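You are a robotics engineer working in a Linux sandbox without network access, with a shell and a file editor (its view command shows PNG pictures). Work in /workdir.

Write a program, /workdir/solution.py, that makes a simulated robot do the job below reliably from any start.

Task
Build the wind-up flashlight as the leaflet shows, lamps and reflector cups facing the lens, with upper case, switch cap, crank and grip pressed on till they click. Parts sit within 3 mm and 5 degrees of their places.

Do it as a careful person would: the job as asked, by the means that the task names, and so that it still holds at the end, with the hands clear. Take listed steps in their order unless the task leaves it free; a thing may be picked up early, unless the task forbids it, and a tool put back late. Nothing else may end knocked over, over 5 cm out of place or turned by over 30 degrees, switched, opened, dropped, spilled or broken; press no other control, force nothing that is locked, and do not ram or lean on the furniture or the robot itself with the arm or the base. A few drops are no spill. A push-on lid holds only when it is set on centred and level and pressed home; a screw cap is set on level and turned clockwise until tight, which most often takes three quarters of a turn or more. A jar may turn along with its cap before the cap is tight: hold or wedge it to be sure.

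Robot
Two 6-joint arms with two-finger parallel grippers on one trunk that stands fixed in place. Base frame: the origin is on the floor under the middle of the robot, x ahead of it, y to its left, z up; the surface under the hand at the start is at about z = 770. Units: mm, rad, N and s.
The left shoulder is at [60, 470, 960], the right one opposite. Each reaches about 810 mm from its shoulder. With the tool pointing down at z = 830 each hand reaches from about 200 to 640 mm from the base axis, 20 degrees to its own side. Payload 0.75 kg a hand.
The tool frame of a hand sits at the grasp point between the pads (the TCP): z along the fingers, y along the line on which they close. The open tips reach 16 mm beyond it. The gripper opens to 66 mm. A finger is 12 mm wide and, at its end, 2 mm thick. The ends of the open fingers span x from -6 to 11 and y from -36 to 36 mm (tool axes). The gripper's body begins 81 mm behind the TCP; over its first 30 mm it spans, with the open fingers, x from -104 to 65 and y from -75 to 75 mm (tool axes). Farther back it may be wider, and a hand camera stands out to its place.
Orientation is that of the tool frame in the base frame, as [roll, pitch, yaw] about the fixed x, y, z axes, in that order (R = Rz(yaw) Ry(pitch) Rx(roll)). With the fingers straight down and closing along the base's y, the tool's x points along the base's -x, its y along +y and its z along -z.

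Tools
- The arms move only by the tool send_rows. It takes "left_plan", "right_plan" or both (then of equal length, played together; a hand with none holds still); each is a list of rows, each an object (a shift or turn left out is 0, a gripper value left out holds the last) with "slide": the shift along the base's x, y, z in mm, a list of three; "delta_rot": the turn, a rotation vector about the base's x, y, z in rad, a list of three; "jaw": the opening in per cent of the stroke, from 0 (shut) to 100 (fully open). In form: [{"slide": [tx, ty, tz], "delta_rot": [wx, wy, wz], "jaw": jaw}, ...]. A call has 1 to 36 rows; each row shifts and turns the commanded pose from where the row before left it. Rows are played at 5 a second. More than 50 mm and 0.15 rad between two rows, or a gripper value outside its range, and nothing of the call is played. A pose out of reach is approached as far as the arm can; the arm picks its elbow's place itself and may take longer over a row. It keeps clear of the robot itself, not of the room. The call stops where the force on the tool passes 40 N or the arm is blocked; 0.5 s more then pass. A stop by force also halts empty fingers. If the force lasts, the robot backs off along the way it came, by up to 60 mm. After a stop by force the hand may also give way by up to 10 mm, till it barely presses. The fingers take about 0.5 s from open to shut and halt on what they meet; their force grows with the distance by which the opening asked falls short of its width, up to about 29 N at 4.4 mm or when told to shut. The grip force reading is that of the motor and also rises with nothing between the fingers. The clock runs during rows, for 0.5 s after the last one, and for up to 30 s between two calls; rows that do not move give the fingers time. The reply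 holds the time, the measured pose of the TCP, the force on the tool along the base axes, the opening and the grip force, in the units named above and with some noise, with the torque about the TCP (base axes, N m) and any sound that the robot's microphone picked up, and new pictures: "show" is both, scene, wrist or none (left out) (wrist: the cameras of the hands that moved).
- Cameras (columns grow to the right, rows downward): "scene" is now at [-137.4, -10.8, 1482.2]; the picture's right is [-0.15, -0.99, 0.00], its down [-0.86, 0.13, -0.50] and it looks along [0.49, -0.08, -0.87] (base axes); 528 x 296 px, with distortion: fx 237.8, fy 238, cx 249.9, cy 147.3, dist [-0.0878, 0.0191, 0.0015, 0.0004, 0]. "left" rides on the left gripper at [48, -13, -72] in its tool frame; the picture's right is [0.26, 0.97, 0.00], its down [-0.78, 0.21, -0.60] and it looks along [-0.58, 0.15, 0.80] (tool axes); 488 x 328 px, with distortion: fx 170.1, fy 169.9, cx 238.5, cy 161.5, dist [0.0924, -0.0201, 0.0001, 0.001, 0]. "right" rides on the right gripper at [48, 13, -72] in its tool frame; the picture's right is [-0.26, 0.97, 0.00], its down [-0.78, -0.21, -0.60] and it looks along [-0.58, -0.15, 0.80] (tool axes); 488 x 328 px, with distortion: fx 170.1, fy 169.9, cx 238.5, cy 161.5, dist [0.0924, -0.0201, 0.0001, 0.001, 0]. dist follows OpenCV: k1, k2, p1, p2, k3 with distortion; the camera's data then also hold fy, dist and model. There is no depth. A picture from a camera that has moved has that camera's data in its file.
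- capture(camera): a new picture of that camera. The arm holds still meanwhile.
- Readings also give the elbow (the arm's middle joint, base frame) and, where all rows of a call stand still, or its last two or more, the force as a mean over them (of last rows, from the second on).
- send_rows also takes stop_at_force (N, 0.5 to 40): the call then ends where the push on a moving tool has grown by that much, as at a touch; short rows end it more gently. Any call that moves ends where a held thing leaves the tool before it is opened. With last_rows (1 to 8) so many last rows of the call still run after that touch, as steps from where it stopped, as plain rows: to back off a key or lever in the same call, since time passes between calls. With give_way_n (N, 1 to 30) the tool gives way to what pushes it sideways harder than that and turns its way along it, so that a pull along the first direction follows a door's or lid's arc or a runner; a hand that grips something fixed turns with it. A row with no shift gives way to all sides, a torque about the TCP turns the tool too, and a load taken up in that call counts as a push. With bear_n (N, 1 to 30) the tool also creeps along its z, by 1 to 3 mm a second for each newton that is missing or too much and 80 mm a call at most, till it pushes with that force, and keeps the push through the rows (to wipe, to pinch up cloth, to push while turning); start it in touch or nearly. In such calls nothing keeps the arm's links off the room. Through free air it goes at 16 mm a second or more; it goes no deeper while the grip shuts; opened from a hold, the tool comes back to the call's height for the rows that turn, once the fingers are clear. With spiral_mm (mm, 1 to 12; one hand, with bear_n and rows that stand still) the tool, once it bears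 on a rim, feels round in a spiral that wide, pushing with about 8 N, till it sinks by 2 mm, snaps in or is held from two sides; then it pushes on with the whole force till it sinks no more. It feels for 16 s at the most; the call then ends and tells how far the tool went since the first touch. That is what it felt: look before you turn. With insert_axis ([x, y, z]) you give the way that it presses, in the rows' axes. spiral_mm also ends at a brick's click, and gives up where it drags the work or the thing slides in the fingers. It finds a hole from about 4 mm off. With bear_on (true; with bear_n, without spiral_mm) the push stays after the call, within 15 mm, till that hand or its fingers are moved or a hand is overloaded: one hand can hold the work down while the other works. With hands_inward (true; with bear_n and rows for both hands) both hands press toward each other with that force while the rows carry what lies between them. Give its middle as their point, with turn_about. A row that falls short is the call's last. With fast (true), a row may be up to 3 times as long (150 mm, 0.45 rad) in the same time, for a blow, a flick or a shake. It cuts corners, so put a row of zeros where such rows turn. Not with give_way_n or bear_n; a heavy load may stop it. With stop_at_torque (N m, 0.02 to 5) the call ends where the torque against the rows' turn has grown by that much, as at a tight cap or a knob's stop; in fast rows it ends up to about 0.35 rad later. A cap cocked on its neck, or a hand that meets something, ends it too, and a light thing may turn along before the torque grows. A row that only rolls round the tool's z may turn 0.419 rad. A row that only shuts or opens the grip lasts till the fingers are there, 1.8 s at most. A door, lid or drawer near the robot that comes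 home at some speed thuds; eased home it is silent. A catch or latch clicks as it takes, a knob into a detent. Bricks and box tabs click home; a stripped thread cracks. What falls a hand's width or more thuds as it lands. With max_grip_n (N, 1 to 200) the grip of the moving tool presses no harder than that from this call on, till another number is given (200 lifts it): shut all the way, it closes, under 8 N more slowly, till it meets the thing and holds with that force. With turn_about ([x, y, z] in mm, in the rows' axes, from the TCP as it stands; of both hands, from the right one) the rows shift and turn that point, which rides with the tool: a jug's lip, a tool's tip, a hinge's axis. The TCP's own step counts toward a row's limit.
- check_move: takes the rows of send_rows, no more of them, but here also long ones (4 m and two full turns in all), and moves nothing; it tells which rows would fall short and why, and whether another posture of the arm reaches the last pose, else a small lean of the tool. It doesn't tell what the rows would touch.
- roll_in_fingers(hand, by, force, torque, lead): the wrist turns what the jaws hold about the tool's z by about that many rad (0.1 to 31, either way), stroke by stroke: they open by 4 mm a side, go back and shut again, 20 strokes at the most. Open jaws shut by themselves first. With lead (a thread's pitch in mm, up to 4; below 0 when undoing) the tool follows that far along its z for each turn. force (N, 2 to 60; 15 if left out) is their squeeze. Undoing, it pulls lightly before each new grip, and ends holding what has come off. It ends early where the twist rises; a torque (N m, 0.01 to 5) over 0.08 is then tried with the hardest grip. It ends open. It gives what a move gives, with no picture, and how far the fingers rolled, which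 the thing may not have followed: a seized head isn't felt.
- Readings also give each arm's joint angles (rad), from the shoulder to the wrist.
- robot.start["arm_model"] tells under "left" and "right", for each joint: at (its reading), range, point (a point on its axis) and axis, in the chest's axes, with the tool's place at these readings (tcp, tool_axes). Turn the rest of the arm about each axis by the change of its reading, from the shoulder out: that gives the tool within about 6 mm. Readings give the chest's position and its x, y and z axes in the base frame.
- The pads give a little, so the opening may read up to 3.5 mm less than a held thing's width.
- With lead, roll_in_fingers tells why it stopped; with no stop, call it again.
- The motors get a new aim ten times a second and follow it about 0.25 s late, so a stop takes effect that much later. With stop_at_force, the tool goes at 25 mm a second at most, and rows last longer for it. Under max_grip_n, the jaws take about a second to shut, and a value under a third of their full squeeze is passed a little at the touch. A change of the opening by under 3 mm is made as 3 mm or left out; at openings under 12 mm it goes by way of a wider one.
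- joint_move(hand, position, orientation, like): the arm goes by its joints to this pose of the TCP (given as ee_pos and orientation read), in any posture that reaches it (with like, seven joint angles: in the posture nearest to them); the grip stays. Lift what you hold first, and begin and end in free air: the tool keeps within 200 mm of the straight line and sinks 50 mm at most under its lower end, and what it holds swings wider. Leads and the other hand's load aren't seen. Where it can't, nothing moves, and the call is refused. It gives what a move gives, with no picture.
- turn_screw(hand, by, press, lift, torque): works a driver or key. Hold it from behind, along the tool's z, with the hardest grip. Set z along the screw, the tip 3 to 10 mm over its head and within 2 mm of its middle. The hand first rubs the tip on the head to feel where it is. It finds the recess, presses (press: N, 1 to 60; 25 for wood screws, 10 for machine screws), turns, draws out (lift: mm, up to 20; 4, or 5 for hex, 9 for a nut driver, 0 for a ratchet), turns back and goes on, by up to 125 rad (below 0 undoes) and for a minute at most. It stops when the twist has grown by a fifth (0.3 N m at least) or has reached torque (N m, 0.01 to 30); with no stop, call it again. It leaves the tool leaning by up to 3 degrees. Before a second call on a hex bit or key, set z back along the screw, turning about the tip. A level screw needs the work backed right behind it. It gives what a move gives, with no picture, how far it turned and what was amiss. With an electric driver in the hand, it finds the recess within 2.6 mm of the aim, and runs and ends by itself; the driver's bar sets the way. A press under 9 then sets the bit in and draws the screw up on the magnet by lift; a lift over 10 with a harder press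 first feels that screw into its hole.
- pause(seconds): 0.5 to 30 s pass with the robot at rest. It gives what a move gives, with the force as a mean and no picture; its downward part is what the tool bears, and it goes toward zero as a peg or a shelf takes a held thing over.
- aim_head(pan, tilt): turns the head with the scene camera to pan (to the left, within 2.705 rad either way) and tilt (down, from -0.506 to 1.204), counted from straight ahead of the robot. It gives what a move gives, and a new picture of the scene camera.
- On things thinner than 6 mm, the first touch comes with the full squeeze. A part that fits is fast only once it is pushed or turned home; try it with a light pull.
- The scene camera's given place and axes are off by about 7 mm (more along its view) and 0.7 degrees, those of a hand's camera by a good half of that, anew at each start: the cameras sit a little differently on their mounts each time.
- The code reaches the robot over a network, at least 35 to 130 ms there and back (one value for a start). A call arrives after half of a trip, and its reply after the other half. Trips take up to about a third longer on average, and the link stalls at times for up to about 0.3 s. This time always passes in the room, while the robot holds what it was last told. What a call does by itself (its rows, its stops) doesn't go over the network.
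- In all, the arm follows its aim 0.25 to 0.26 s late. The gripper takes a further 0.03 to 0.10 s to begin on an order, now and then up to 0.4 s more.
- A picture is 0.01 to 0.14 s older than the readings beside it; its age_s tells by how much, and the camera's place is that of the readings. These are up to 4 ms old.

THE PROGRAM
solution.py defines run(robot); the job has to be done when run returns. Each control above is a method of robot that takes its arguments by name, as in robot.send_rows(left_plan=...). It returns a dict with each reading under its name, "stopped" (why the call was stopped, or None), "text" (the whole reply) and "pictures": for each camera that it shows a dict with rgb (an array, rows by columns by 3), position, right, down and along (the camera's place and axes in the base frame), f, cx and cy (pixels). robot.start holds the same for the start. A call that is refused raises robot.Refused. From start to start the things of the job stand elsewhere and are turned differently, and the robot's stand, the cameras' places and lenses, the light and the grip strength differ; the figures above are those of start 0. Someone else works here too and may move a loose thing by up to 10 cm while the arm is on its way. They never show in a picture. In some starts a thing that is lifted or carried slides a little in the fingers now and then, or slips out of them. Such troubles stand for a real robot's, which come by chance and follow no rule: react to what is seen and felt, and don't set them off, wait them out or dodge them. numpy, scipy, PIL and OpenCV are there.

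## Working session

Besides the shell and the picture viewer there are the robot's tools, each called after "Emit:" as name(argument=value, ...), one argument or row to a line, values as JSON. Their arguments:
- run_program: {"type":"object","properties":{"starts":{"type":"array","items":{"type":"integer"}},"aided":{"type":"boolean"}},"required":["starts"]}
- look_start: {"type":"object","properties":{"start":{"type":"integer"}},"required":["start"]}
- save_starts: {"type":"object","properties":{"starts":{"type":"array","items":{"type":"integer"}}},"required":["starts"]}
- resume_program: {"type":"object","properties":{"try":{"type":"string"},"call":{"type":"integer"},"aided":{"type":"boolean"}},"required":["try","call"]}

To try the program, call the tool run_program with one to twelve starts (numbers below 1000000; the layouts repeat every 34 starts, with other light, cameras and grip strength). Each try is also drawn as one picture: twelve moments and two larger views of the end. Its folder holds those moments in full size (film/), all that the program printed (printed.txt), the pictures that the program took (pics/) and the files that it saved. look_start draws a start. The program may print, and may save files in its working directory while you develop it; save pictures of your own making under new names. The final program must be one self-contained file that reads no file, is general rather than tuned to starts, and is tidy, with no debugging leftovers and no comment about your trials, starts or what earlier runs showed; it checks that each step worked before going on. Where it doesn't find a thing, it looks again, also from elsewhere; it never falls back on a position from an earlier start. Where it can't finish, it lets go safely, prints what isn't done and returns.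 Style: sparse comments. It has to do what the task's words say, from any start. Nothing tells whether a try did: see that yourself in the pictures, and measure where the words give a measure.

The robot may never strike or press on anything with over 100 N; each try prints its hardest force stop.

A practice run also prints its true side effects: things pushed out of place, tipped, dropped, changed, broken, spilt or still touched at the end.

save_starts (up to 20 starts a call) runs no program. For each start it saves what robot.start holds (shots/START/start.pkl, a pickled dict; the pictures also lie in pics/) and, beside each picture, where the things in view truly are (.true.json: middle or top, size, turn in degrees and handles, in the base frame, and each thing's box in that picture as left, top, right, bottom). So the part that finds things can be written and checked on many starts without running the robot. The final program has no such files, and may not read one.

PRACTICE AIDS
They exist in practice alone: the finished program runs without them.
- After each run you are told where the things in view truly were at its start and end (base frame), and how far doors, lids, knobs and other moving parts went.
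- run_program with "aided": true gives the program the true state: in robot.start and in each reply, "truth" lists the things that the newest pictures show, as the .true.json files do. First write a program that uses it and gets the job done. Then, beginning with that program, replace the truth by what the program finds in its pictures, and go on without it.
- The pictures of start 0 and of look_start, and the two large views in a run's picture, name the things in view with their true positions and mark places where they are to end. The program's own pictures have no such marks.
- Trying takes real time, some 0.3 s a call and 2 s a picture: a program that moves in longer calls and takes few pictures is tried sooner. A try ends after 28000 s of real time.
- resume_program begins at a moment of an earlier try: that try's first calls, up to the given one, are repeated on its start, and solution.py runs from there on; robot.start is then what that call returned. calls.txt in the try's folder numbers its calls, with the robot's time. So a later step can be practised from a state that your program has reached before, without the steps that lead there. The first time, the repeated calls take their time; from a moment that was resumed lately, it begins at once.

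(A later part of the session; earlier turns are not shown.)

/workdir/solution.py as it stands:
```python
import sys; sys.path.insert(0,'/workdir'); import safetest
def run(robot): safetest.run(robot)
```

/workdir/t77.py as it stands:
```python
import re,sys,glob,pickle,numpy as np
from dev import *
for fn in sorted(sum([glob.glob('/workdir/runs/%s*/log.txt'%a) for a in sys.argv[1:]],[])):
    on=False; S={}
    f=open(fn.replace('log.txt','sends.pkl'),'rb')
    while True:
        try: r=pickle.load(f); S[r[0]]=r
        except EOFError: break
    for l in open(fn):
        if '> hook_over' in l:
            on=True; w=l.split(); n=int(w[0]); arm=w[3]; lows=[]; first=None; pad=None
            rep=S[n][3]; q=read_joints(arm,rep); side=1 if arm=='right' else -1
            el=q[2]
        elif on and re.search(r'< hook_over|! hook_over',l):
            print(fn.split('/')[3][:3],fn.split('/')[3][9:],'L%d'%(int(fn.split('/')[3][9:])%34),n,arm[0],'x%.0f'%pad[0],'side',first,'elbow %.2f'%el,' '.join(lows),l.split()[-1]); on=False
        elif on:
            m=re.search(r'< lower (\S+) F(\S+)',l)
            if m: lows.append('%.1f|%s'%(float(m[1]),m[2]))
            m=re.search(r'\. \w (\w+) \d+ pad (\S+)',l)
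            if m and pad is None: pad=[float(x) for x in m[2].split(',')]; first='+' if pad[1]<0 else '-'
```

Emit:
run_program(
  starts=[187,188,189,190,199,206,214,218],
  aided=true,
)

```text
start 187: the program ran to its end; ended at 2323 s after 1159 calls; force stops 1, the hardest at 40 N; side effects: none; picture: runs/050_start187/film.png
truly, at the start (base frame, mm): dynamo middle [337.0, 272.0, 791.0], turned 162.0 degrees; storage cell middle [420.0, 114.0, 789.0], turned 89.0 degrees; storage cell middle [419.0, 315.0, 789.0], turned 151.0 degrees; small gear middle [442.0, 257.0, 788.0], turned -90.0 degrees; middle gear middle [327.0, 213.0, 786.0], turned -154.0 degrees; drive gear middle [294.0, 336.0, 790.0], turned -122.0 degrees; lamp board middle [470.0, -65.0, 794.0], turned -90.0 degrees; triple reflector middle [543.0, -182.0, 776.0], turned 170.0 degrees; front lens middle [470.0, -125.0, 794.0], turned -90.0 degrees; upper case middle [335.0, 88.0, 792.0], turned 88.0 degrees; switch cap middle [472.0, -181.0, 783.0], turned 39.0 degrees; winding crank middle [343.0, -65.0, 786.0], turned -149.0 degrees; crank grip middle [535.0, -71.0, 777.0], turned 102.0 degrees; assembly board middle [410.0, 70.0, 779.0], turned -90.0 degrees; lower case middle [470.0, 70.0, 796.0], turned -90.0 degrees; flat battery box middle [608.0, -135.0, 791.0], turned -81.0 degrees
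truly, at the end (base frame, mm): drive gear middle [363.0, 45.0, 818.0], turned -3.0 degrees; upper case middle [370.0, 62.0, 812.0], turned -110.0 degrees; switch cap middle [352.0, 13.0, 824.0], turned 71.0 degrees; winding crank middle [342.0, -64.0, 786.0], turned -149.0 degrees; battery stand middle [330.0, 525.0, 781.0], turned -90.0 degrees; untested alkaline battery middle [592.0, -306.0, 779.0], turned 17.0 degrees; rechargeable battery box middle [625.0, -416.0, 791.0], turned -104.0 degrees; test battery box middle [592.0, -280.0, 791.0], turned -95.0 degrees; sponge middle [615.0, -530.0, 786.0]; rechargeable battery middle [626.0, -440.0, 779.0], turned 168.0 degrees; flashlight leaflet middle [647.0, 248.0, 903.0], turned -92.0 degrees; lower case middle [370.0, 62.0, 796.0], turned -110.0 degrees; assembly board middle [410.0, 70.0, 779.0], turned -90.0 degrees
truly, parts that move: test key slides from 0 (shut) to 2 (open) mm: -0 at the start, -0 to -0 on the way, -0 at the end
,*a,**k)
           ~^^^^^^^^^^^^^
  File "/workdir/src/i_job.py", line 426, in carry
    slid = self.in_hand(arm, host)
  File "/workdir/rig.py", line 48, in g
    try: r=f(self,*a,**k)
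           ~^^^^^^^^^^^^^
  File "/workdir/src/i_job.py", line 416, in in_hand
    self.refit_host(part, [view])
    ~~~~~~~~~~~~~~~^^^^^^^^^^^^^^
  File "/workdir/src/i_job.py", line 248, in refit_host
    other.pose = moved @ other.pose
                 ~~~~~~^~~~~~~~~~~~
ValueError: matmul: Input operand 1 does not have enough dimensions (has 0, gufunc core with signature (n?,k),(k,m?)->(n?,m?) requires 1)

dyna:43 firs:42 seco:51 smal:48 midd:50 driv:92 lamp:49 refl:111 lens:49 smal:6 midd:47 driv:52 uppe:199 swit:51 calls 1159 real 2120 cpu 228

start 188: the program ran to its end; ended at 2730 s after 1457 calls; force stops 0; side effects: none; picture: runs/050_start188/film.png
truly, at the start (base frame, mm): dynamo middle [535.0, 31.0, 782.0], turned -156.0 degrees; storage cell middle [392.0, 163.0, 789.0], turned 134.0 degrees; storage cell middle [503.0, 205.0, 789.0], turned 177.0 degrees; small gear middle [497.0, 164.0, 788.0], turned -29.0 degrees; middle gear middle [401.0, 103.0, 786.0], turned -168.0 degrees; drive gear middle [307.0, 93.0, 792.0], turned -55.0 degrees; lamp board middle [470.0, -165.0, 794.0], turned -90.0 degrees; triple reflector middle [405.0, -213.0, 794.0], turned -3.0 degrees; front lens middle [470.0, -225.0, 794.0], turned -90.0 degrees; upper case middle [360.0, -30.0, 792.0], turned -90.0 degrees; switch cap middle [311.0, -27.0, 783.0], turned 92.0 degrees; winding crank middle [342.0, -291.0, 786.0], turned -112.0 degrees; crank grip middle [314.0, -173.0, 786.0], turned 0.0 degrees; assembly board middle [410.0, -30.0, 779.0], turned -90.0 degrees; lower case middle [470.0, -30.0, 796.0], turned -90.0 degrees; flat battery box middle [608.0, -235.0, 791.0], turned -81.0 degrees
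truly, at the end (base frame, mm): dynamo middle [335.0, 74.0, 795.0], turned -162.0 degrees; small gear middle [341.0, 56.0, 805.0], turned 1.0 degrees; middle gear middle [350.0, 33.0, 808.0], turned 94.0 degrees; upper case middle [352.0, 25.0, 812.0], turned -71.0 degrees; switch cap middle [369.0, -24.0, 824.0], turned 89.0 degrees; winding crank middle [352.0, -294.0, 783.0], turned -110.0 degrees; crank grip middle [317.0, -170.0, 786.0], turned 88.0 degrees; new white battery middle [312.0, 425.0, 798.0], turned 147.0 degrees; new white battery middle [312.0, 470.0, 798.0], turned 147.0 degrees; new white battery middle [312.0, 380.0, 798.0], turned 147.0 degrees; dead battery middle [348.0, 425.0, 798.0], turned 147.0 degrees; dead battery middle [348.0, 470.0, 798.0], turned 147.0 degrees; dead battery middle [348.0, 380.0, 798.0], turned 147.0 degrees; battery stand middle [330.0, 425.0, 781.0], turned -90.0 degrees; untested alkaline battery middle [592.0, -406.0, 779.0], turned 17.0 degrees; test battery box middle [592.0, -380.0, 791.0], turned -95.0 degrees
,*a,**k)
           ~^^^^^^^^^^^^^
  File "/workdir/src/i_job.py", line 426, in carry
    slid = self.in_hand(arm, host)
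  File "/workdir/rig.py", line 48, in g
    try: r=f(self,*a,**k)
           ~^^^^^^^^^^^^^
  File "/workdir/src/i_job.py", line 416, in in_hand
    self.refit_host(part, [view])
    ~~~~~~~~~~~~~~~^^^^^^^^^^^^^^
  File "/workdir/src/i_job.py", line 248, in refit_host
    other.pose = moved @ other.pose
                 ~~~~~~^~~~~~~~~~~~
ValueError: matmul: Input operand 1 does not have enough dimensions (has 0, gufunc core with signature (n?,k),(k,m?)->(n?,m?) requires 1)

dyna:43 firs:92 seco:47 smal:50 midd:55 driv:57 lamp:65 refl:55 lens:57 dyna:240 smal:57 midd:57 driv:62 firs:6 driv:64 uppe:169 swit:52 calls 1457 real 2504 cpu 238

start 189: the program ran to its end; ended at 2416 s after 1359 calls; force stops 0; side effects: none; picture: runs/050_start189/film.png
truly, at the start (base frame, mm): dynamo middle [514.0, 215.0, 791.0], turned 46.0 degrees; storage cell middle [304.0, 164.0, 789.0], turned 116.0 degrees; storage cell middle [471.0, 256.0, 789.0], turned -141.0 degrees; small gear middle [422.0, 235.0, 788.0], turned -120.0 degrees; middle gear middle [534.0, 157.0, 782.0], turned -74.0 degrees; drive gear middle [303.0, 256.0, 792.0], turned 11.0 degrees; lamp board middle [470.0, -65.0, 794.0], turned -90.0 degrees; triple reflector middle [548.0, -177.0, 776.0], turned 37.0 degrees; front lens middle [470.0, -125.0, 794.0], turned -90.0 degrees; upper case middle [360.0, 70.0, 792.0], turned -90.0 degrees; switch cap middle [435.0, -101.0, 783.0], turned 42.0 degrees; winding crank middle [336.0, -112.0, 786.0], turned 116.0 degrees; crank grip middle [480.0, -90.0, 786.0], turned -21.0 degrees; assembly board middle [410.0, 70.0, 779.0], turned -90.0 degrees; lower case middle [470.0, 70.0, 796.0], turned -90.0 degrees; flat battery box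 middle [608.0, -135.0, 791.0], turned -81.0 degrees
truly, at the end (base frame, mm): drive gear middle [363.0, 44.0, 818.0], turned -164.0 degrees; upper case middle [364.0, 62.0, 812.0], turned -90.0 degrees; switch cap middle [363.0, 10.0, 824.0], turned 69.0 degrees; winding crank middle [337.0, -113.0, 786.0], turned 115.0 degrees; crank grip middle [481.0, -91.0, 786.0], turned -21.0 degrees; new white battery middle [312.0, 480.0, 798.0], turned 147.0 degrees; dead battery middle [348.0, 480.0, 798.0], turned 147.0 degrees; new white battery middle [312.0, 525.0, 798.0], turned 147.0 degrees; dead battery middle [348.0, 525.0, 798.0], turned 147.0 degrees; battery stand middle [330.0, 525.0, 781.0], turned -90.0 degrees; new white battery middle [312.0, 570.0, 798.0], turned 147.0 degrees; dead battery middle [348.0, 570.0, 798.0], turned 147.0 degrees; rechargeable battery box middle [625.0, -416.0, 791.0], turned -104.0 degrees; sponge middle [615.0, -530.0, 786.0]; rechargeable battery middle [626.0, -440.0, 779.0], turned 168.0 degrees; test battery box middle [592.0, -280.0, 791.0], turned -95.0 degrees
truly, parts that move: test key slides from 0 (shut) to 2 (open) mm: -0 at the start, -0 to -0 on the way, -0 at the end
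,*a,**k)
           ~^^^^^^^^^^^^^
  File "/workdir/src/i_job.py", line 426, in carry
    slid = self.in_hand(arm, host)
  File "/workdir/rig.py", line 48, in g
    try: r=f(self,*a,**k)
           ~^^^^^^^^^^^^^
  File "/workdir/src/i_job.py", line 416, in in_hand
    self.refit_host(part, [view])
    ~~~~~~~~~~~~~~~^^^^^^^^^^^^^^
  File "/workdir/src/i_job.py", line 248, in refit_host
    other.pose = moved @ other.pose
                 ~~~~~~^~~~~~~~~~~~
ValueError: matmul: Input operand 1 does not have enough dimensions (has 0, gufunc core with signature (n?,k),(k,m?)->(n?,m?) requires 1)

dyna:54 firs:58 seco:86 smal:49 midd:51 driv:57 lamp:59 refl:118 lens:63 smal:7 midd:51 driv:58 uppe:208 swit:62 calls 1359 real 2256 cpu 212

start 190: the program ran to its end; ended at 3377 s after 1681 calls; force stops 0; side effects: none; picture: runs/050_start190/film.png
truly, at the start (base frame, mm): storage cell middle [414.0, -15.0, 789.0], turned 101.0 degrees; storage cell middle [495.0, 254.0, 780.0], turned -11.0 degrees; small gear middle [499.0, 186.0, 788.0], turned 79.0 degrees; middle gear middle [517.0, 46.0, 786.0], turned -152.0 degrees; drive gear middle [416.0, 64.0, 792.0], turned -176.0 degrees; lamp board middle [470.0, -215.0, 794.0], turned -90.0 degrees; triple reflector middle [419.0, -188.0, 794.0], turned 1.0 degrees; front lens middle [470.0, -275.0, 794.0], turned -90.0 degrees; upper case middle [362.0, -104.0, 792.0], turned -90.0 degrees; switch cap middle [329.0, -236.0, 783.0], turned 25.0 degrees; winding crank middle [287.0, -63.0, 777.0], turned 87.0 degrees; assembly board middle [410.0, -80.0, 779.0], turned -90.0 degrees; lower case middle [470.0, -80.0, 796.0], turned -90.0 degrees; flat battery box middle [608.0, -285.0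, 791.0], turned -81.0 degrees; new white battery middle [312.0, 330.0, 798.0], turned 147.0 degrees; dead battery middle [348.0, 330.0, 798.0], turned 147.0 degrees
truly, at the end (base frame, mm): small gear middle [466.0, -47.0, 809.0], turned 98.0 degrees; triple reflector middle [465.0, -140.0, 802.0], turned -91.0 degrees; front lens middle [464.0, -151.0, 802.0], turned -90.0 degrees; upper case middle [466.0, -80.0, 816.0], turned -90.0 degrees; switch cap middle [468.0, -132.0, 828.0], turned -12.0 degrees; winding crank middle [287.0, -63.0, 777.0], turned 87.0 degrees; battery stand middle [330.0, 375.0, 781.0], turned -90.0 degrees; test battery box middle [592.0, -430.0, 791.0], turned -95.0 degrees; untested alkaline battery middle [589.0, -417.0, 779.0], turned 157.0 degrees; untested alkaline battery middle [592.0, -456.0, 779.0], turned 17.0 degrees; untested alkaline battery middle [600.0, -395.0, 779.0], turned -3.0 degrees; flat battery box middle [608.0, -285.0, 791.0], turned -81.0 degrees; rechargeable battery box middle [625.0, -566.0, 791.0], turned -104.0 degrees; rechargeable battery middle [626.0, -590.0, 779.0], turned 168.0 degrees; assembly board middle [410.0, -80.0, 779.0], turned -90.0 degrees; lower case middle [464.0, -80.0, 800.0], turned -91.0 degrees
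truly, parts that move: test key slides from 0 (shut) to 2 (open) mm: -0 at the start, -0 to -0 on the way, -0 at the end
dyna:53 firs:96 seco:48 smal:52 midd:49 driv:68 lamp:54 refl:49 lens:47 dyna:217 smal:52 midd:51 driv:54 dyna:67 smal:7 midd:7 driv:57 smal:7 midd:50 driv:52 uppe:200 swit:55 calls 1681 real 2962 cpu 278

start 199: the program ran to its end; ended at 2243 s after 945 calls; force stops 0; side effects: none; picture: runs/050_start199/film.png
truly, at the start (base frame, mm): dynamo middle [603.0, 191.0, 791.0], turned 179.0 degrees; storage cell middle [421.0, 243.0, 789.0], turned -86.0 degrees; storage cell middle [564.0, 237.0, 789.0], turned -7.0 degrees; small gear middle [571.0, 365.0, 779.0], turned -108.0 degrees; middle gear middle [454.0, 353.0, 785.0], turned 39.0 degrees; drive gear middle [490.0, 278.0, 792.0], turned 58.0 degrees; lamp board middle [570.0, -65.0, 794.0], turned -90.0 degrees; triple reflector middle [420.0, -67.0, 794.0], turned -3.0 degrees; front lens middle [570.0, -125.0, 794.0], turned -90.0 degrees; upper case middle [439.0, 118.0, 792.0], turned 78.0 degrees; switch cap middle [450.0, -16.0, 783.0], turned -142.0 degrees; winding crank middle [502.0, -125.0, 786.0], turned -125.0 degrees; crank grip middle [538.0, -195.0, 786.0], turned -7.0 degrees; assembly board middle [510.0, 70.0, 779.0], turned -90.0 degrees; lower case middle [570.0, 70.0, 796.0], turned -90.0 degrees; new white battery middle [412.0, 480.0, 798.0], turned 147.0 degrees
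truly, at the end (base frame, mm): dynamo middle [569.0, 122.0, 796.0], turned 171.0 degrees; storage cell middle [585.0, 35.0, 799.0], turned 55.0 degrees; small gear middle [569.0, 102.0, 807.0], turned -158.0 degrees; middle gear middle [569.0, 78.0, 811.0], turned -62.0 degrees; drive gear middle [570.0, 52.0, 823.0], turned -85.0 degrees; lamp board middle [570.0, 19.0, 804.0], turned -90.0 degrees; triple reflector middle [569.0, 9.0, 805.0], turned -90.0 degrees; upper case middle [439.0, 118.0, 792.0], turned 78.0 degrees; switch cap middle [450.0, -16.0, 783.0], turned -142.0 degrees; winding crank middle [502.0, -125.0, 786.0], turned -125.0 degrees; battery stand middle [430.0, 525.0, 781.0], turned -90.0 degrees
truly, parts that move: test key slides from 0 (shut) to 2 (open) mm: -0 at the start, -0 to -0 on the way, -0 at the end
07, in review
    self.build(part)
    ~~~~~~~~~~^^^^^^
  File "/workdir/rig.py", line 126, in build
    _build(self,part); log('==== DONE',state(self,part)); G.part=outer or part; G.summary.append('%s:%d'%(part.name.replace(' ','')[:4],G.robot.n-n))
    ~~~~~~^^^^^^^^^^^
  File "/workdir/src/i_job.py", line 662, in build
    self.seek(part)
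    ~~~~~~~~~^^^^^^
  File "/workdir/rig.py", line 48, in g
    try: r=f(self,*a,**k)
           ~^^^^^^^^^^^^^
  File "/workdir/src/i_job.py", line 322, in seek
    raise Missing(f'the {part.name} was not found')
dev.Missing: the first cell was not found

dyna:49 firs:68 seco:45 smal:53 midd:49 driv:65 lamp:48 refl:52 lens:51 calls 945 real 1689 cpu 174

start 206: the program ran to its end; ended at 2585 s after 1405 calls; force stops 1, the hardest at 42 N; side effects: none; picture: runs/050_start206/film.png
truly, at the start (base frame, mm): dynamo middle [405.0, 206.0, 791.0], turned -2.0 degrees; storage cell middle [409.0, 117.0, 789.0], turned 98.0 degrees; storage cell middle [527.0, 206.0, 789.0], turned 62.0 degrees; small gear middle [504.0, 345.0, 779.0], turned -23.0 degrees; middle gear middle [580.0, 165.0, 782.0], turned 158.0 degrees; drive gear middle [406.0, 253.0, 792.0], turned 8.0 degrees; lamp board middle [520.0, -115.0, 794.0], turned -90.0 degrees; triple reflector middle [593.0, -151.0, 776.0], turned 72.0 degrees; front lens middle [520.0, -175.0, 794.0], turned -90.0 degrees; upper case middle [410.0, 20.0, 792.0], turned -90.0 degrees; switch cap middle [465.0, 25.0, 783.0], turned 158.0 degrees; winding crank middle [428.0, -273.0, 782.0], turned 55.0 degrees; crank grip middle [469.0, -67.0, 786.0], turned -15.0 degrees; assembly board middle [460.0, 20.0, 779.0], turned -90.0 degrees; lower case middle [520.0, 20.0, 796.0], turned -90.0 degrees; new white battery middle [362.0, 430.0, 798.0], turned 147.0 degrees
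truly, at the end (base frame, mm): drive gear middle [519.0, 4.0, 818.0], turned 129.0 degrees; upper case middle [519.0, 22.0, 812.0], turned -90.0 degrees; switch cap middle [519.0, -30.0, 824.0], turned 151.0 degrees; winding crank middle [427.0, -272.0, 782.0], turned 57.0 degrees; crank grip middle [467.0, -66.0, 786.0], turned -15.0 degrees; battery stand middle [380.0, 475.0, 781.0], turned -90.0 degrees; test battery box middle [642.0, -330.0, 791.0], turned -95.0 degrees; rechargeable battery box middle [675.0, -466.0, 791.0], turned -104.0 degrees; untested alkaline battery middle [650.0, -295.0, 779.0], turned -3.0 degrees; sponge middle [665.0, -580.0, 786.0]
truly, parts that move: test key slides from 0 (shut) to 2 (open) mm: -0 at the start, -0 to -0 on the way, -0 at the end
reflector: the fingers are blocked
reflector: the fingers are blocked
reflector: the fingers are blocked
dyna:46 firs:54 seco:52 smal:60 midd:45 driv:58 lamp:66 refl:208 lens:62 smal:6 midd:51 driv:55 refl:35 uppe:248 swit:56 calls 1405 real 2330 cpu 231

start 214: the program ran to its end; ended at 3261 s after 1716 calls; force stops 0; side effects: none; picture: runs/050_start214/film.png
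truly, at the start (base frame, mm): dynamo middle [583.0, 163.0, 782.0], turned 20.0 degrees; storage cell middle [335.0, 19.0, 777.0], turned -89.0 degrees; storage cell middle [522.0, 136.0, 789.0], turned 101.0 degrees; small gear middle [534.0, 302.0, 779.0], turned 85.0 degrees; middle gear middle [385.0, 216.0, 786.0], turned -78.0 degrees; drive gear middle [495.0, 89.0, 792.0], turned 90.0 degrees; lamp board middle [520.0, -165.0, 794.0], turned -90.0 degrees; triple reflector middle [456.0, -181.0, 794.0], turned 114.0 degrees; front lens middle [520.0, -225.0, 794.0], turned -90.0 degrees; upper case middle [410.0, -30.0, 792.0], turned -90.0 degrees; switch cap middle [579.0, -244.0, 774.0], turned -102.0 degrees; winding crank middle [451.0, -305.0, 786.0], turned -172.0 degrees; crank grip middle [373.0, -331.0, 777.0], turned -115.0 degrees; assembly board middle [460.0, -30.0, 779.0], turned -90.0 degrees; lower case middle [520.0, -30.0, 796.0], turned -90.0 degrees; new white battery middle [362.0, 380.0, 798.0], turned 147.0 degrees
truly, at the end (base frame, mm): drive gear middle [497.0, 156.0, 818.0], turned 179.0 degrees; upper case middle [487.0, 171.0, 812.0], turned -59.0 degrees; switch cap middle [514.0, 127.0, 824.0], turned -17.0 degrees; winding crank middle [452.0, -305.0, 786.0], turned -172.0 degrees; crank grip middle [373.0, -331.0, 777.0], turned -115.0 degrees; battery stand middle [380.0, 425.0, 781.0], turned -90.0 degrees; lower case middle [487.0, 171.0, 796.0], turned -60.0 degrees; untested alkaline battery middle [642.0, -406.0, 779.0], turned 17.0 degrees; test battery box middle [642.0, -380.0, 791.0], turned -95.0 degrees; untested alkaline battery middle [650.0, -345.0, 779.0], turned -3.0 degrees; rechargeable battery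 box middle [675.0, -516.0, 791.0], turned -104.0 degrees
truly, parts that move: test key slides from 0 (shut) to 2 (open) mm: -0 at the start, -0 to -0 on the way, -0 at the end
upper case: the hand does not get there
,*a,**k)
           ~^^^^^^^^^^^^^
  File "/workdir/src/i_job.py", line 426, in carry
    slid = self.in_hand(arm, host)
  File "/workdir/rig.py", line 48, in g
    try: r=f(self,*a,**k)
           ~^^^^^^^^^^^^^
  File "/workdir/src/i_job.py", line 416, in in_hand
    self.refit_host(part, [view])
    ~~~~~~~~~~~~~~~^^^^^^^^^^^^^^
  File "/workdir/src/i_job.py", line 248, in refit_host
    other.pose = moved @ other.pose
                 ~~~~~~^~~~~~~~~~~~
ValueError: matmul: Input operand 1 does not have enough dimensions (has 0, gufunc core with signature (n?,k),(k,m?)->(n?,m?) requires 1)

dyna:46 firs:88 seco:49 smal:49 midd:47 driv:64 lamp:53 refl:52 lens:50 dyna:223 smal:54 midd:52 driv:57 refl:42 smal:7 midd:50 driv:50 uppe:285 swit:62 calls 1716 real 2861 cpu 273

start 218: the program ran to its end; ended at 3464 s after 1845 calls; force stops 0; side effects: none; picture: runs/050_start218/film.png
truly, at the start (base frame, mm): dynamo middle [585.0, -55.0, 782.0], turned -109.0 degrees; storage cell middle [590.0, 160.0, 777.0], turned -92.0 degrees; small gear middle [488.0, 219.0, 788.0], turned 2.0 degrees; middle gear middle [383.0, 236.0, 786.0], turned -135.0 degrees; drive gear middle [344.0, 111.0, 790.0], turned 82.0 degrees; lamp board middle [520.0, -165.0, 794.0], turned -90.0 degrees; triple reflector middle [590.0, -117.0, 776.0], turned 8.0 degrees; front lens middle [520.0, -225.0, 794.0], turned -90.0 degrees; upper case middle [410.0, -30.0, 792.0], turned -90.0 degrees; winding crank middle [425.0, -176.0, 786.0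], turned -105.0 degrees; crank grip middle [509.0, -320.0, 777.0], turned -119.0 degrees; assembly board middle [460.0, -30.0, 779.0], turned -90.0 degrees; lower case middle [520.0, -30.0, 796.0], turned -90.0 degrees; new white battery middle [362.0, 380.0, 798.0], turned 147.0 degrees; dead battery middle [398.0, 380.0, 798.0], turned 147.0 degrees; flat battery box middle [658.0, -235.0, 791.0], turned -81.0 degrees
truly, at the end (base frame, mm): dynamo middle [521.0, 21.0, 796.0], turned -89.0 degrees; storage cell middle [505.0, -66.0, 799.0], turned -154.0 degrees; storage cell middle [535.0, -66.0, 799.0], turned 152.0 degrees; middle gear middle [520.0, -23.0, 811.0], turned -27.0 degrees; drive gear middle [520.0, -49.0, 823.0], turned -139.0 degrees; lamp board middle [520.0, -81.0, 804.0], turned -90.0 degrees; triple reflector middle [520.0, -91.0, 805.0], turned -90.0 degrees; front lens middle [520.0, -102.0, 805.0], turned -91.0 degrees; upper case middle [520.0, -31.0, 815.0], turned -90.0 degrees; switch cap middle [520.0, -82.0, 830.0], turned 116.0 degrees; winding crank middle [425.0, -176.0, 786.0], turned -105.0 degrees; crank grip middle [509.0, -320.0, 777.0], turned -119.0 degrees; battery stand middle [380.0, 425.0, 781.0], turned -90.0 degrees; untested alkaline battery middle [642.0, -406.0, 779.0], turned 17.0 degrees; test battery box middle [642.0, -380.0, 791.0], turned -95.0 degrees; untested alkaline battery middle [650.0, -345.0, 779.0], turned -3.0 degrees
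truly, parts that move: test key slides from 0 (shut) to 2 (open) mm: -0 at the start, -0 to -0 on the way, -0 at the end
dyna:44 firs:89 seco:114 smal:50 midd:47 driv:60 lamp:57 refl:158 lens:51 dyna:216 smal:49 midd:47 driv:54 refl:72 smal:6 midd:45 driv:55 uppe:241 swit:56 calls 1845 real 3098 cpu 278
```

```bash
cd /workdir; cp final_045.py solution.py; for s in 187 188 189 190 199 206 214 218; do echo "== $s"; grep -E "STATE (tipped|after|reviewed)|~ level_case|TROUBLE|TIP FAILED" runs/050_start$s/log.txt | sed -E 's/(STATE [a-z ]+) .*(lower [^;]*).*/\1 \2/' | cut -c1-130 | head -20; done
```

```text
== 187
 607 STATE tipped dynam lower 1,3,21 t8
 613     ~ level_case lower case sup 0.28/0.15 n1597 d 0.5,2.7,3.6,7.6,0.0,0.2 at 0.5,2.7,20.2 t7.6 
 634 TROUBLE the lower case had tipped in its jig
 635 STATE after trouble dynam lower 0,0,17 t0
 641     ~ level_case lower case sup 0.29/0.15 n933 d -0.4,-0.5,0.1,0.3,-0.0,-0.0 at -0.4,-0.5,16.7 t0.3 
 648     ~ level_case lower case sup 0.27/0.15 n943 d -0.1,-0.3,-0.0,0.5,0.1,-0.0 at -0.1,-0.3,16.5 t0.5 
 649 STATE reviewed dynam lower 0,0,17 t0
 681 STATE tipped dynam lower -1,-1,21 t8
 687     ~ level_case lower case sup 0.31/0.15 n1680 d -0.5,-1.5,3.6,-7.4,0.0,-0.1 at -0.5,-1.5,20.2 t7.4 
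 709 TROUBLE the lower case had tipped in its jig
 710 STATE after trouble dynam lower 1,1,17 t0
 716     ~ level_case lower case sup 0.29/0.15 n1097 d 0.6,0.2,0.2,0.2,0.0,0.1 at 0.6,0.2,16.7 t0.2 
 723     ~ level_case lower case sup 0.30/0.15 n957 d 0.2,0.3,0.2,0.3,0.1,0.1 at 0.2,0.3,16.7 t0.3 
 724 STATE reviewed dynam lower 1,1,17 t0
 831     ~ level_case lower case sup 0.30/0.15 n1716 d 0.2,0.2,0.1,0.2,0.0,-0.1 at 0.2,0.2,16.6 t0.2 
 838     ~ level_case lower case sup 0.27/0.15 n1400 d -0.0,0.2,-0.1,0.2,-0.0,0.1 at -0.0,0.2,16.5 t0.2 
== 188
 593 STATE tipped dynam lower -2,0,24 t8
 606     ~ level_case lower case sup 0.23/0.15 n1678 d -2.0,-0.8,6.9,-7.1,1.1,0.2 at -2.0,-0.8,23.4 t7.2 
 628 TROUBLE the lower case had tipped in its jig
 629 STATE after trouble dynam lower -1,1,21 t3
 636     ~ level_case lower case sup 0.21/0.15 n1411 d -0.9,0.7,3.8,0.7,1.6,-0.5 at -0.9,0.7,20.4 t1.7 
 643     ~ level_case lower case sup 0.20/0.15 n1039 d -0.7,0.7,3.5,0.5,1.5,-0.6 at -0.7,0.7,20.0 t1.6 
1060 STATE reviewed dynam lower -1,0,17 t0
1096 STATE tipped dynam lower -2,3,17 t0
1104     ~ level_case lower case sup 0.30/0.15 n1113 d -0.8,0.4,0.1,0.2,0.3,-0.1 at -0.8,0.4,16.7 t0.4 
1111     ~ level_case lower case sup 0.29/0.15 n860 d -0.4,0.2,0.4,-0.1,0.1,0.0 at -0.4,0.2,17.0 t0.1 
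1112 STATE reviewed dynam lower -2,3,17 t0
1182     ~ level_case lower case sup 0.33/0.15 n1447 d -0.1,0.1,-0.0,0.0,-0.0,-0.1 at -0.1,0.1,16.5 t0.0 
1188     ~ level_case lower case sup 0.29/0.15 n1755 d 0.3,0.2,0.5,-0.1,0.1,-0.1 at 0.3,0.2,17.1 t0.2 
1362 TROUBLE the upper case is stuck in the case
== 189
 669 STATE tipped dynam lower -1,1,21 t7
 675     ~ level_case lower case sup 0.13/0.15 n995 d -0.6,2.2,1.6,6.0,0.1,0.0 at -0.6,2.2,18.1 t6.0 
 703 TROUBLE the lower case had tipped in its jig
 704 STATE after trouble dynam lower 1,-1,21 t7
 710     ~ level_case lower case sup 0.25/0.15 n1294 d 0.5,-1.5,4.4,6.5,-0.1,0.2 at 0.5,-1.5,20.9 t6.5 
 741 TROUBLE the lower case had tipped in its jig
 742 STATE after trouble dynam lower 1,-1,21 t7
 748     ~ level_case lower case sup 0.27/0.15 n1124 d 0.4,-1.0,2.8,10.3,-0.1,0.1 at 0.4,-1.0,19.3 t10.3 
 774 TROUBLE the lower case had tipped in its jig
 775 STATE after trouble dynam lower 0,0,17 t0
 781     ~ level_case lower case sup 0.30/0.15 n1159 d -0.1,-0.4,0.7,0.1,-0.2,-0.1 at -0.1,-0.4,17.3 t0.2 
 788     ~ level_case lower case sup 0.27/0.15 n814 d -0.2,-0.2,0.2,0.5,0.0,0.0 at -0.2,-0.2,16.7 t0.5 
 789 STATE reviewed dynam lower 0,0,17 t0
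 822 STATE tipped dynam lower 0,-1,21 t7
 828     ~ level_case lower case sup 0.30/0.15 n1524 d -0.4,-0.6,3.9,-7.4,0.1,0.3 at -0.4,-0.6,20.4 t7.4 
 853 TROUBLE the lower case had tipped in its jig
 854 STATE after trouble dynam lower 1,0,17 t0
 860     ~ level_case lower case sup 0.26/0.15 n1207 d 0.5,0.3,0.4,0.2,0.1,-0.3 at 0.5,0.3,16.9 t0.2 
 867     ~ level_case lower case sup 0.27/0.15 n941 d 0.4,0.2,0.3,0.4,0.2,-0.3 at 0.4,0.2,16.9 t0.4 
 868 STATE reviewed dynam lower 1,0,17 t0
== 190
 586 STATE tipped dynam lower -2,0,21 t3
 593     ~ level_case lower case sup 0.32/0.15 n1512 d -1.6,-0.6,4.0,-0.4,1.7,0.2 at -1.6,-0.6,20.5 t1.8 
 599     ~ level_case lower case sup 0.21/0.15 n1224 d -1.3,-0.4,4.2,0.0,1.2,-0.1 at -1.3,-0.4,20.7 t1.2 
 974 STATE reviewed dynam lower 0,0,17 t0
1007 STATE tipped dynam lower -2,4,24 t8
1014     ~ level_case lower case sup 0.30/0.15 n1559 d -2.2,3.6,7.7,7.7,2.4,-0.9 at -2.2,3.6,24.2 t8.0 
1039 TROUBLE the lower case had tipped in its jig
1040 STATE after trouble dynam lower -1,0,21 t3
1047     ~ level_case lower case sup 0.31/0.15 n1565 d -0.5,-0.4,3.9,0.6,2.2,-0.2 at -0.5,-0.4,20.4 t2.3 
1054     ~ level_case lower case sup 0.23/0.15 n1202 d -0.1,-0.2,3.4,0.5,1.5,-0.3 at -0.1,-0.2,20.0 t1.6 
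1193 STATE reviewed dynam lower 0,1,17 t0
1315     ~ level_case lower case sup 0.34/0.15 n1480 d 0.2,0.0,0.2,0.1,0.0,0.0 at 0.2,0.0,16.7 t0.1 
1322     ~ level_case lower case sup 0.30/0.15 n1364 d 0.2,0.1,0.5,0.2,-0.1,0.0 at 0.2,0.1,17.1 t0.2 
== 199
 560 STATE tipped dynam lower -1,3,21 t8
 566     ~ level_case lower case sup 0.30/0.15 n1582 d -0.3,2.9,4.2,8.1,-0.1,-0.0 at -0.3,2.9,20.8 t8.1 
 591 TROUBLE the lower case had tipped in its jig
 592 STATE after trouble dynam lower 1,0,21 t3
 598     ~ level_case lower case sup 0.32/0.15 n1361 d 0.8,0.2,3.7,0.5,-2.5,0.4 at 0.8,0.2,20.2 t2.5 
 604     ~ level_case lower case sup 0.28/0.15 n1256 d 1.2,0.3,3.7,0.5,-1.9,0.4 at 1.2,0.3,20.3 t2.0 
== 206
 726 STATE tipped dynam lower 0,-1,21 t7
 738     ~ level_case lower case sup 0.30/0.15 n1423 d 0.3,-0.5,4.2,-6.5,-0.3,-0.5 at 0.3,-0.5,20.8 t6.5 
 764 TROUBLE the lower case had tipped in its jig
 765 STATE after trouble dynam lower -1,-2,17 t0
 771     ~ level_case lower case sup 0.31/0.15 n1367 d -0.3,-0.5,0.7,0.3,-0.1,-0.1 at -0.3,-0.5,17.2 t0.3 
 777     ~ level_case lower case sup 0.26/0.15 n866 d -0.1,-0.4,0.5,0.3,0.1,-0.2 at -0.1,-0.4,17.1 t0.3 
 778 STATE reviewed dynam lower -1,-2,17 t0
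 810 STATE tipped dynam lower -1,0,21 t8
 816     ~ level_case lower case sup 0.29/0.15 n1665 d -0.6,0.9,3.4,7.4,0.1,-0.2 at -0.6,0.9,20.0 t7.4 
 843 TROUBLE the lower case had tipped in its jig
 844 STATE after trouble dynam lower 0,0,21 t8
 850     ~ level_case lower case sup 0.31/0.15 n1332 d 0.6,1.5,3.3,7.4,0.2,-0.0 at 0.6,1.5,19.9 t7.4 
 876 TROUBLE the lower case had tipped in its jig
 877 STATE after trouble dynam lower -1,-2,17 t0
 883     ~ level_case lower case sup 0.30/0.15 n1393 d -0.4,-0.3,0.4,0.3,-0.0,0.1 at -0.4,-0.3,16.9 t0.3 
 889     ~ level_case lower case sup 0.23/0.15 n854 d -0.1,-0.4,0.2,0.4,0.3,0.1 at -0.1,-0.4,16.7 t0.5 
 890 STATE reviewed dynam lower -1,-2,17 t0
1003     ~ level_case lower case sup 0.31/0.15 n1414 d 0.0,0.1,-0.1,-0.0,-0.0,-0.1 at 0.0,0.1,16.5 t0.0 
1009     ~ level_case lower case sup 0.27/0.15 n1277 d 0.0,0.2,0.4,0.2,0.0,-0.1 at 0.0,0.2,17.0 t0.3 
1397 TROUBLE the switch cap is stuck in the case
== 214
 573 STATE tipped dynam lower -1,0,24 t8
 585     ~ level_case lower case sup 0.30/0.15 n1424 d -1.4,0.0,7.6,-6.6,2.2,0.0 at -1.4,0.0,24.2 t7.0 
 610 TROUBLE the lower case had tipped in its jig
 611 STATE after trouble dynam lower -1,0,21 t3
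 617     ~ level_case lower case sup 0.34/0.15 n1341 d -0.4,-0.6,4.0,0.2,2.0,0.2 at -0.4,-0.6,20.5 t2.0 
 625     ~ level_case lower case sup 0.31/0.15 n1420 d -0.4,-0.5,4.5,-0.6,2.1,0.3 at -0.4,-0.5,21.0 t2.1 
1054 STATE reviewed dynam lower -1,0,17 t0
1085 STATE tipped dynam lower -1,3,21 t8
1091     ~ level_case lower case sup 0.35/0.15 n1314 d -0.7,2.6,4.0,8.1,0.0,0.1 at -0.7,2.6,20.5 t8.1 
1117 TROUBLE the lower case had tipped in its jig
1118 STATE after trouble dynam lower 0,1,17 t0
1124     ~ level_case lower case sup 0.37/0.15 n962 d 0.1,-0.0,0.4,0.5,-0.2,-0.0 at 0.1,-0.0,17.0 t0.5 
1132     ~ level_case lower case sup 0.40/0.15 n1085 d 0.2,-0.0,0.4,0.0,-0.1,0.0 at 0.2,-0.0,17.0 t0.2 
1133 STATE reviewed dynam lower 0,1,17 t0
1243     ~ level_case lower case sup 0.35/0.15 n1202 d -0.1,0.3,-0.3,0.4,0.0,-0.2 at -0.1,0.3,16.2 t0.4 
1251     ~ level_case lower case sup 0.35/0.15 n1450 d 0.2,0.2,0.4,0.0,-0.0,-0.0 at 0.2,0.2,16.9 t0.1 
1436     ~ level_case lower case sup 0.35/0.15 n903 d 0.1,-0.1,0.3,0.4,-0.0,0.2 at 0.1,-0.1,16.8 t0.4 
1444     ~ level_case lower case sup 0.39/0.15 n1105 d 0.2,-0.0,0.4,0.1,-0.1,0.3 at 0.2,-0.0,17.0 t0.1 
1604 TROUBLE the upper case does not find its seat
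== 218
 744 STATE tipped dynam lower -1,1,24 t8
 757     ~ level_case lower case sup 0.25/0.15 n1547 d -1.1,0.7,7.6,-6.6,2.1,-0.6 at -1.1,0.7,24.1 t6.9 
 783 TROUBLE the lower case had tipped in its jig
 784 STATE after trouble dynam lower 0,1,17 t0
 791     ~ level_case lower case sup 0.30/0.15 n1082 d 0.0,0.2,0.0,0.4,0.0,-0.1 at 0.0,0.2,16.6 t0.4 
 798     ~ level_case lower case sup 0.27/0.15 n786 d 0.0,0.0,0.5,-0.1,0.1,-0.0 at 0.0,0.0,17.0 t0.1 
 799 STATE reviewed dynam lower 0,1,17 t0
 827 STATE tipped dynam lower -1,3,21 t8
 835     ~ level_case lower case sup 0.29/0.15 n1239 d -0.2,2.7,3.7,7.8,0.0,-0.1 at -0.2,2.7,20.2 t7.8 
 865 TROUBLE the lower case had tipped in its jig
 866 STATE after trouble dynam lower -1,2,21 t8
 873     ~ level_case lower case sup 0.22/0.15 n1382 d -0.5,1.7,1.4,10.7,-0.2,-0.5 at -0.5,1.7,17.9 t10.7 
 898 TROUBLE the lower case had tipped in its jig
 899 STATE after trouble dynam lower -1,1,21 t3
 912     ~ level_case lower case sup 0.20/0.15 n1576 d -0.4,-0.2,3.4,-1.1,2.0,0.2 at -0.4,-0.2,19.9 t2.2 
 919     ~ level_case lower case sup 0.24/0.15 n1030 d -0.1,0.2,3.7,0.4,1.0,-0.5 at -0.1,0.2,20.3 t1.1 
1358 STATE reviewed dynam lower 0,0,17 t0
1462     ~ level_case lower case sup 0.30/0.15 n1315 d -0.1,-0.0,0.1,0.2,0.1,-0.2 at -0.1,-0.0,16.7 t0.2 
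1469     ~ level_case lower case sup 0.26/0.15 n1366 d -0.0,-0.1,0.5,0.0,0.1,-0.3 at -0.0,-0.1,17.1 t0.1 
1835 TROUBLE the switch cap is stuck in the case
```

```bash
cd /workdir; grep -h -A3 "> drags_case" runs/050_*/log.txt | grep -E "drags_case" | sed -E 's/ d [^ ]+ at/ at/; s/TRUE.*//' | cut -c1-100 | awk '/> drags/{printf "\n%s %s %s", $1,$4,$5} /~ drags/{printf " | %s %s %s %s", $4,$7,$8,$10}' | head -80
```

```text
754 left 12.64 | lower 0.32/0.15 n447 0.5,0.1,17.2 | lower 0.14/0.15 n458 -0.8,-1.8,27.3
804 left 14.92 | lower 0.35/0.15 n503 -0.0,0.4,17.2 | lower 0.19/0.15 n476 1.8,-1.7,30.0
1039 left 23.36 | lower 0.00/0.15 n0 -0.7,-0.5,16.9 | lower 0.00/0.15 n0 -0.7,-0.5,40.3
1141 left 11.92 | upper 0.14/0.18 n244 -2.8,1.3,33.0 | upper 0.22/0.18 n245 0.2,-1.4,45.2
683 right 12.54 | lower 0.20/0.15 n579 -1.5,1.4,17.0 | lower 0.29/0.15 n571 -1.4,-1.0,27.0
734 right 11.76 | lower 0.25/0.15 n373 -1.0,0.6,16.0 | lower 0.11/0.15 n371 -0.4,3.4,26.5
789 right 10.23 | lower 0.23/0.15 n621 -3.3,1.3,17.9 | lower 0.37/0.15 n611 -3.3,-0.0,21.3
830 left 12.47 | lower 0.34/0.15 n452 -2.9,0.9,17.5 | lower 0.40/0.15 n547 -3.9,-0.2,24.4
1143 left 14.99 | lower 0.53/0.15 n241 -0.3,0.5,16.9 | lower 0.19/0.15 n253 -0.5,-1.1,31.4
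1352 right 18.46 | lower 0.06/0.15 n66 -0.4,0.4,17.1 | lower 0.15/0.15 n93 -1.1,0.1,35.6
1437 right 9.91 | upper 0.15/0.18 n331 -1.6,2.6,33.7 | upper 0.24/0.18 n337 0.1,0.0,41.8
900 left 11.74 | lower 0.38/0.15 n470 0.1,0.2,17.0 | lower 0.21/0.15 n604 -0.2,-2.3,26.1
941 left 12.89 | lower 0.36/0.15 n471 0.0,0.1,17.0 | lower 0.24/0.15 n639 -1.1,-2.1,28.1
1187 left 14.15 | lower 0.00/0.15 n0 0.6,0.9,16.8 | lower 0.00/0.15 n0 0.6,0.9,31.0
1341 left 11.92 | upper 0.09/0.18 n276 0.2,2.7,33.7 | upper 0.16/0.18 n301 1.0,-0.4,46.0
638 right 11.12 | lower 0.20/0.15 n286 -1.8,-2.3,16.2 | lower 0.25/0.15 n562 0.1,-1.7,26.5
696 right 12.46 | lower 0.32/0.15 n575 -2.2,0.8,18.8 | lower 0.22/0.15 n576 -1.6,-1.4,28.2
752 right 16.05 | lower 0.27/0.15 n641 -1.0,1.0,19.4 | lower 0.30/0.15 n593 -0.6,-2.4,28.7
795 right 12.54 | lower 0.19/0.15 n653 -2.1,0.6,18.4 | lower 0.24/0.15 n640 -1.3,-1.6,24.3
1092 right 13.34 | lower 0.17/0.15 n236 -0.5,0.6,15.7 | lower 0.11/0.15 n227 -0.5,-0.7,29.3
1239 right 7.98 | lower 0.35/0.15 n510 -0.1,0.4,17.1 | lower 0.33/0.15 n516 0.7,-1.3,23.7
1285 right 12.86 | lower 0.27/0.15 n346 2.4,1.3,14.7 | lower 0.23/0.15 n273 5.4,0.4,27.3
1523 right 16.16 | lower 0.00/0.15 n0 0.1,0.3,16.8 | lower 0.00/0.15 n0 0.1,0.3,32.9
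1644 right 13.36 | upper 0.16/0.18 n326 -0.3,3.0,33.5 | upper 0.29/0.18 n352 -1.5,0.8,45.2
924 right 13.29 | lower 0.30/0.15 n392 0.6,2.4,16.5 | lower 0.10/0.15 n392 -0.7,1.2,28.5
974 left 11.83 | lower 0.40/0.15 n440 0.2,0.2,16.9 | lower 0.25/0.15 n597 -1.4,-2.6,26.0
1262 left 20.16 | lower 0.00/0.15 n0 0.5,0.6,16.8 | lower 0.00/0.15 n0 0.5,0.6,36.9
1388 right 13.45 | upper 0.06/0.18 n368 -2.6,2.6,34.3 | upper 0.17/0.18 n369 -1.1,0.7,44.9
662 right 13.39 | lower 0.27/0.15 n541 -1.8,1.3,18.6 | lower 0.24/0.15 n545 -1.5,-2.1,27.1
725 right 14.79 | lower 0.21/0.15 n359 -1.1,0.3,17.3 | lower 0.14/0.15 n368 0.8,3.9,29.2
781 right 8.40 | lower 0.28/0.15 n615 -0.4,1.2,17.0 | lower 0.42/0.15 n625 -0.1,-0.4,20.5
825 left 12.26 | lower 0.26/0.15 n398 -1.4,0.3,16.8 | lower 0.36/0.15 n564 -3.0,-1.7,26.0
1161 right 13.91 | lower 0.24/0.15 n395 1.0,1.4,15.7 | lower 0.08/0.15 n389 0.3,0.5,30.2
1212 right 10.91 | lower 0.37/0.15 n468 -0.2,0.6,16.6 | lower 0.25/0.15 n482 1.4,-1.7,23.8
1538 right 20.44 | lower 0.00/0.15 n0 0.5,0.4,16.9 | lower 0.00/0.15 n0 -1.5,1.1,35.5
957 right 16.06 | lower 0.24/0.15 n393 -2.5,0.7,17.4 | lower 0.13/0.15 n381 0.7,0.8,30.5
1013 right 13.27 | lower 0.25/0.15 n429 -1.4,0.9,17.1 | lower 0.25/0.15 n403 0.3,-0.2,28.2
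1064 right 13.68 | lower 0.16/0.15 n504 -1.9,1.0,17.6 | lower 0.21/0.15 n575 -1.3,-2.8,26.5
1112 left 13.09 | lower 0.27/0.15 n627 -0.1,0.8,18.2 | lower 0.35/0.15 n796 -2.7,-1.9,25.0
1336 right 15.27 | lower 0.27/0.15 n207 -0.5,0.7,16.6 | lower 0.06/0.15 n298 2.2,0.7,30.9
1386 right 13.55 | lower 0.36/0.15 n396 0.2,-0.6,17.0 | lower 0.10/0.15 n578 0.7,-2.5,29.4
1430 right 11.92 | lower 0.33/0.15 n500 -0.4,0.5,17.0 | lower 0.17/0.15 n575 0.8,-2.7,27.8
1711 right 16.85 | lower 0.00/0.15 n0 0.8,-0.4,16.9 | lower 0.00/0.15 n0 0.8,-0.4,33.7
1826 right 13.12 | upper 0.08/0.18 n431 -2.5,-2.0,33.0 | upper 0.23/0.18 n353 0.0,-0.0,45.6
```

```bash
cd /workdir; for s in 187 206; do grep -n "STOP" runs/050_start$s/log.txt | cut -c1-200; done; python t77.py 050 | cut -c1-120; n=$(grep "STOP" runs/050_start206/log.txt | head -1 | awk '{print $1}'); python lv.py 050_206 $((n-25)) $((n+3)) 2 | cut -c1-260 | grep -v " shot \|place_view" | tail -16
```

```text
849: 350       . l feel_round 2 pad 18.4,-1.0,36.8 w8.6 F-0,-0,2 the left tool went since the first touch: [-5.2, 1.1, -8.0] | stopped in row 2 (left hand): it sank and bears again, or is held from tw
961: 405       . r feel_round 2 pad 47.6,-0.1,27.0 w46.8 F1,-1,2 the right tool went since the first touch: [-1.6, 1.8, -15.3] | stopped in row 2 (right hand): it sank and bears again, or is held from
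1276: 564       . r feel_round 2 pad 75.9,1.3,27.8 w46.8 F-1,-1,2 the right tool went since the first touch: [0.0, -3.9, -14.9] | stopped in row 2 (right hand): it sank and bears again, or is held fro
2354:1071      . l push 5 pad 23.9,-1.3,28.2 w55.4 F-1,2,2 stopped in row 5 (left hand): the force on the tool passed its limit at 40 N (the readings are from after the stop); the commanded pose is no
227:  77       . l feel_round 2 pad -50.4,1.8,20.1 w5.3 F-3,3,2 the left tool went since the first touch: [0.6, -0.3, -3.9] | stopped in row 2 (left hand): it sank and bears again, or is held from two
757: 340       . l feel_round 2 pad 19.7,2.2,35.4 w8.9 F-4,5,0 the left tool went since the first touch: [1.2, 1.3, -8.0] | stopped in row 2 (left hand): it sank and bears again, or is held from two s
2661:1304      . l push 5 pad 7.9,-1.1,25.5 w55.9 F-2,1,1 stopped in row 4 (left hand): the force on the tool passed its limit at 42 N (the readings are from after the stop); the commanded pose is now
050 187 L17 973 l x26 side + elbow 1.04 16.1|2 8.0|4 2.0|6 True
050 187 L17 1044 l x27 side + elbow 1.11 14.8|1 8.7|-1 0.2|2 True
050 188 L18 1286 r x39 side + elbow 1.12 15.9|1 7.8|1 2.2|8 True
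050 189 L19 1128 l x11 side + elbow 1.04 15.7|1 8.6|1 1.6|7 True
050 189 L19 1192 l x28 side + elbow 1.10 15.9|0 8.1|0 7.4|6 False
050 189 L19 1222 l x27 side + elbow 1.10 15.3|-0 8.6|-1 5.0|8 True
050 190 L20 1459 r x25 side - elbow 1.13 15.7|1 7.4|0 1.6|8 True
050 190 L20 1528 r x24 side + elbow 1.17 16.1|2 7.1|-0 0.2|8 True
050 206 L2 1186 r x36 side + elbow 0.97 15.3|2 6.5|3 1.3|6 True
050 206 L2 1267 l x14 side + elbow 0.91 15.5|0 8.7|1 0.9|6 True
050 214 L10 1391 r x39 side + elbow 1.00 16.3|2 there')
050 214 L10 1475 r x37 side + elbow 0.91 16.2|0 7.2|2 2.1|8 True
050 214 L10 1543 r x39 side - elbow 1.06 14.1|0 7.0|-1 5.2|8 False
050 214 L10 1574 r x38 side + elbow 1.08 14.5|1 6.4|-2 5.2|6 False
050 218 L14 1605 r x38 side + elbow 0.96 16.0|5 15.3|6 15.0|6 9.1|7 11.3|7 False
050 218 L14 1647 r x37 side + elbow 1.02 15.4|0 8.2|2 1.3|7 True
050 218 L14 1716 r x39 side + elbow 0.99 13.7|-2 8.2|-1 0.4|4 True
64 l travel -50.5,0.5,50.4|-1,0,2 w5.3
65 ~ in_hand dynamo sup 0.15/0.21 n67 at -51.7,0.1,46.0 t0.3  TRUE -51.0,1.0,46.0 t0
65 ~ in_hand dynamo sup 0.21/0.21 n69 at -51.4,0.6,46.2 t3.1  TRUE -51.0,1.0,46.0 t0
65 ~ refit_host lower case sup 0.37/0.15 n653 at -0.1,-0.1,16.6 t0.1
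66 l line -53.0,0.1,31.4|-1,0,1 w5.3
67 ~ in_hand dynamo sup 0.18/0.21 n72 at -53.5,-0.9,26.9 t0.3  TRUE -53.0,0.0,27.0 t0
67 ~ in_hand dynamo sup 0.22/0.21 n67 at -53.0,-0.2,27.2 t0.7  TRUE -53.0,0.0,27.0 t0
67 ~ refit_host lower case sup 0.41/0.15 n446 at -0.1,-0.2,16.6 t0.1
67 > descend left 5.4,0.0,31.5 -52.1,-0.1,3.5 -0.00
68 l settle -50.8,2.0,28.3|-8,6,-0 -50.7,1.1,27.8|3,-3,0 -50.7,1.0,27.6|2,-2,-1 -50.8,0.9,27.4|2,-1,0 -51.6,0.0,25.6|4,-3,0 -50.6,1.1,27.5|-6,5,1 w5.3
74 l lower -51.5,0.6,25.2|4,-3,-1 -50.9,0.9,24.0|3,-3,6 -50.7,1.1,23.9|4,-2,8 w5.3
76 < lower 4.15 F8
77 l feel_round -50.4,1.8,20.1|-3,3,2 w5.3 the left tool went since the first touch: [0.6, -0.3, -3.9] | stopped in row 2 (left hand): it sank and bears again, or is held from two sides; the co
77 < descend True
78 l grip -50.6,1.5,20.1|-5,4,1 w11.2
79 l rise -49.2,3.2,26.0|-7,5,0 -50.6,1.5,27.5|-3,3,-1 w11.2
```

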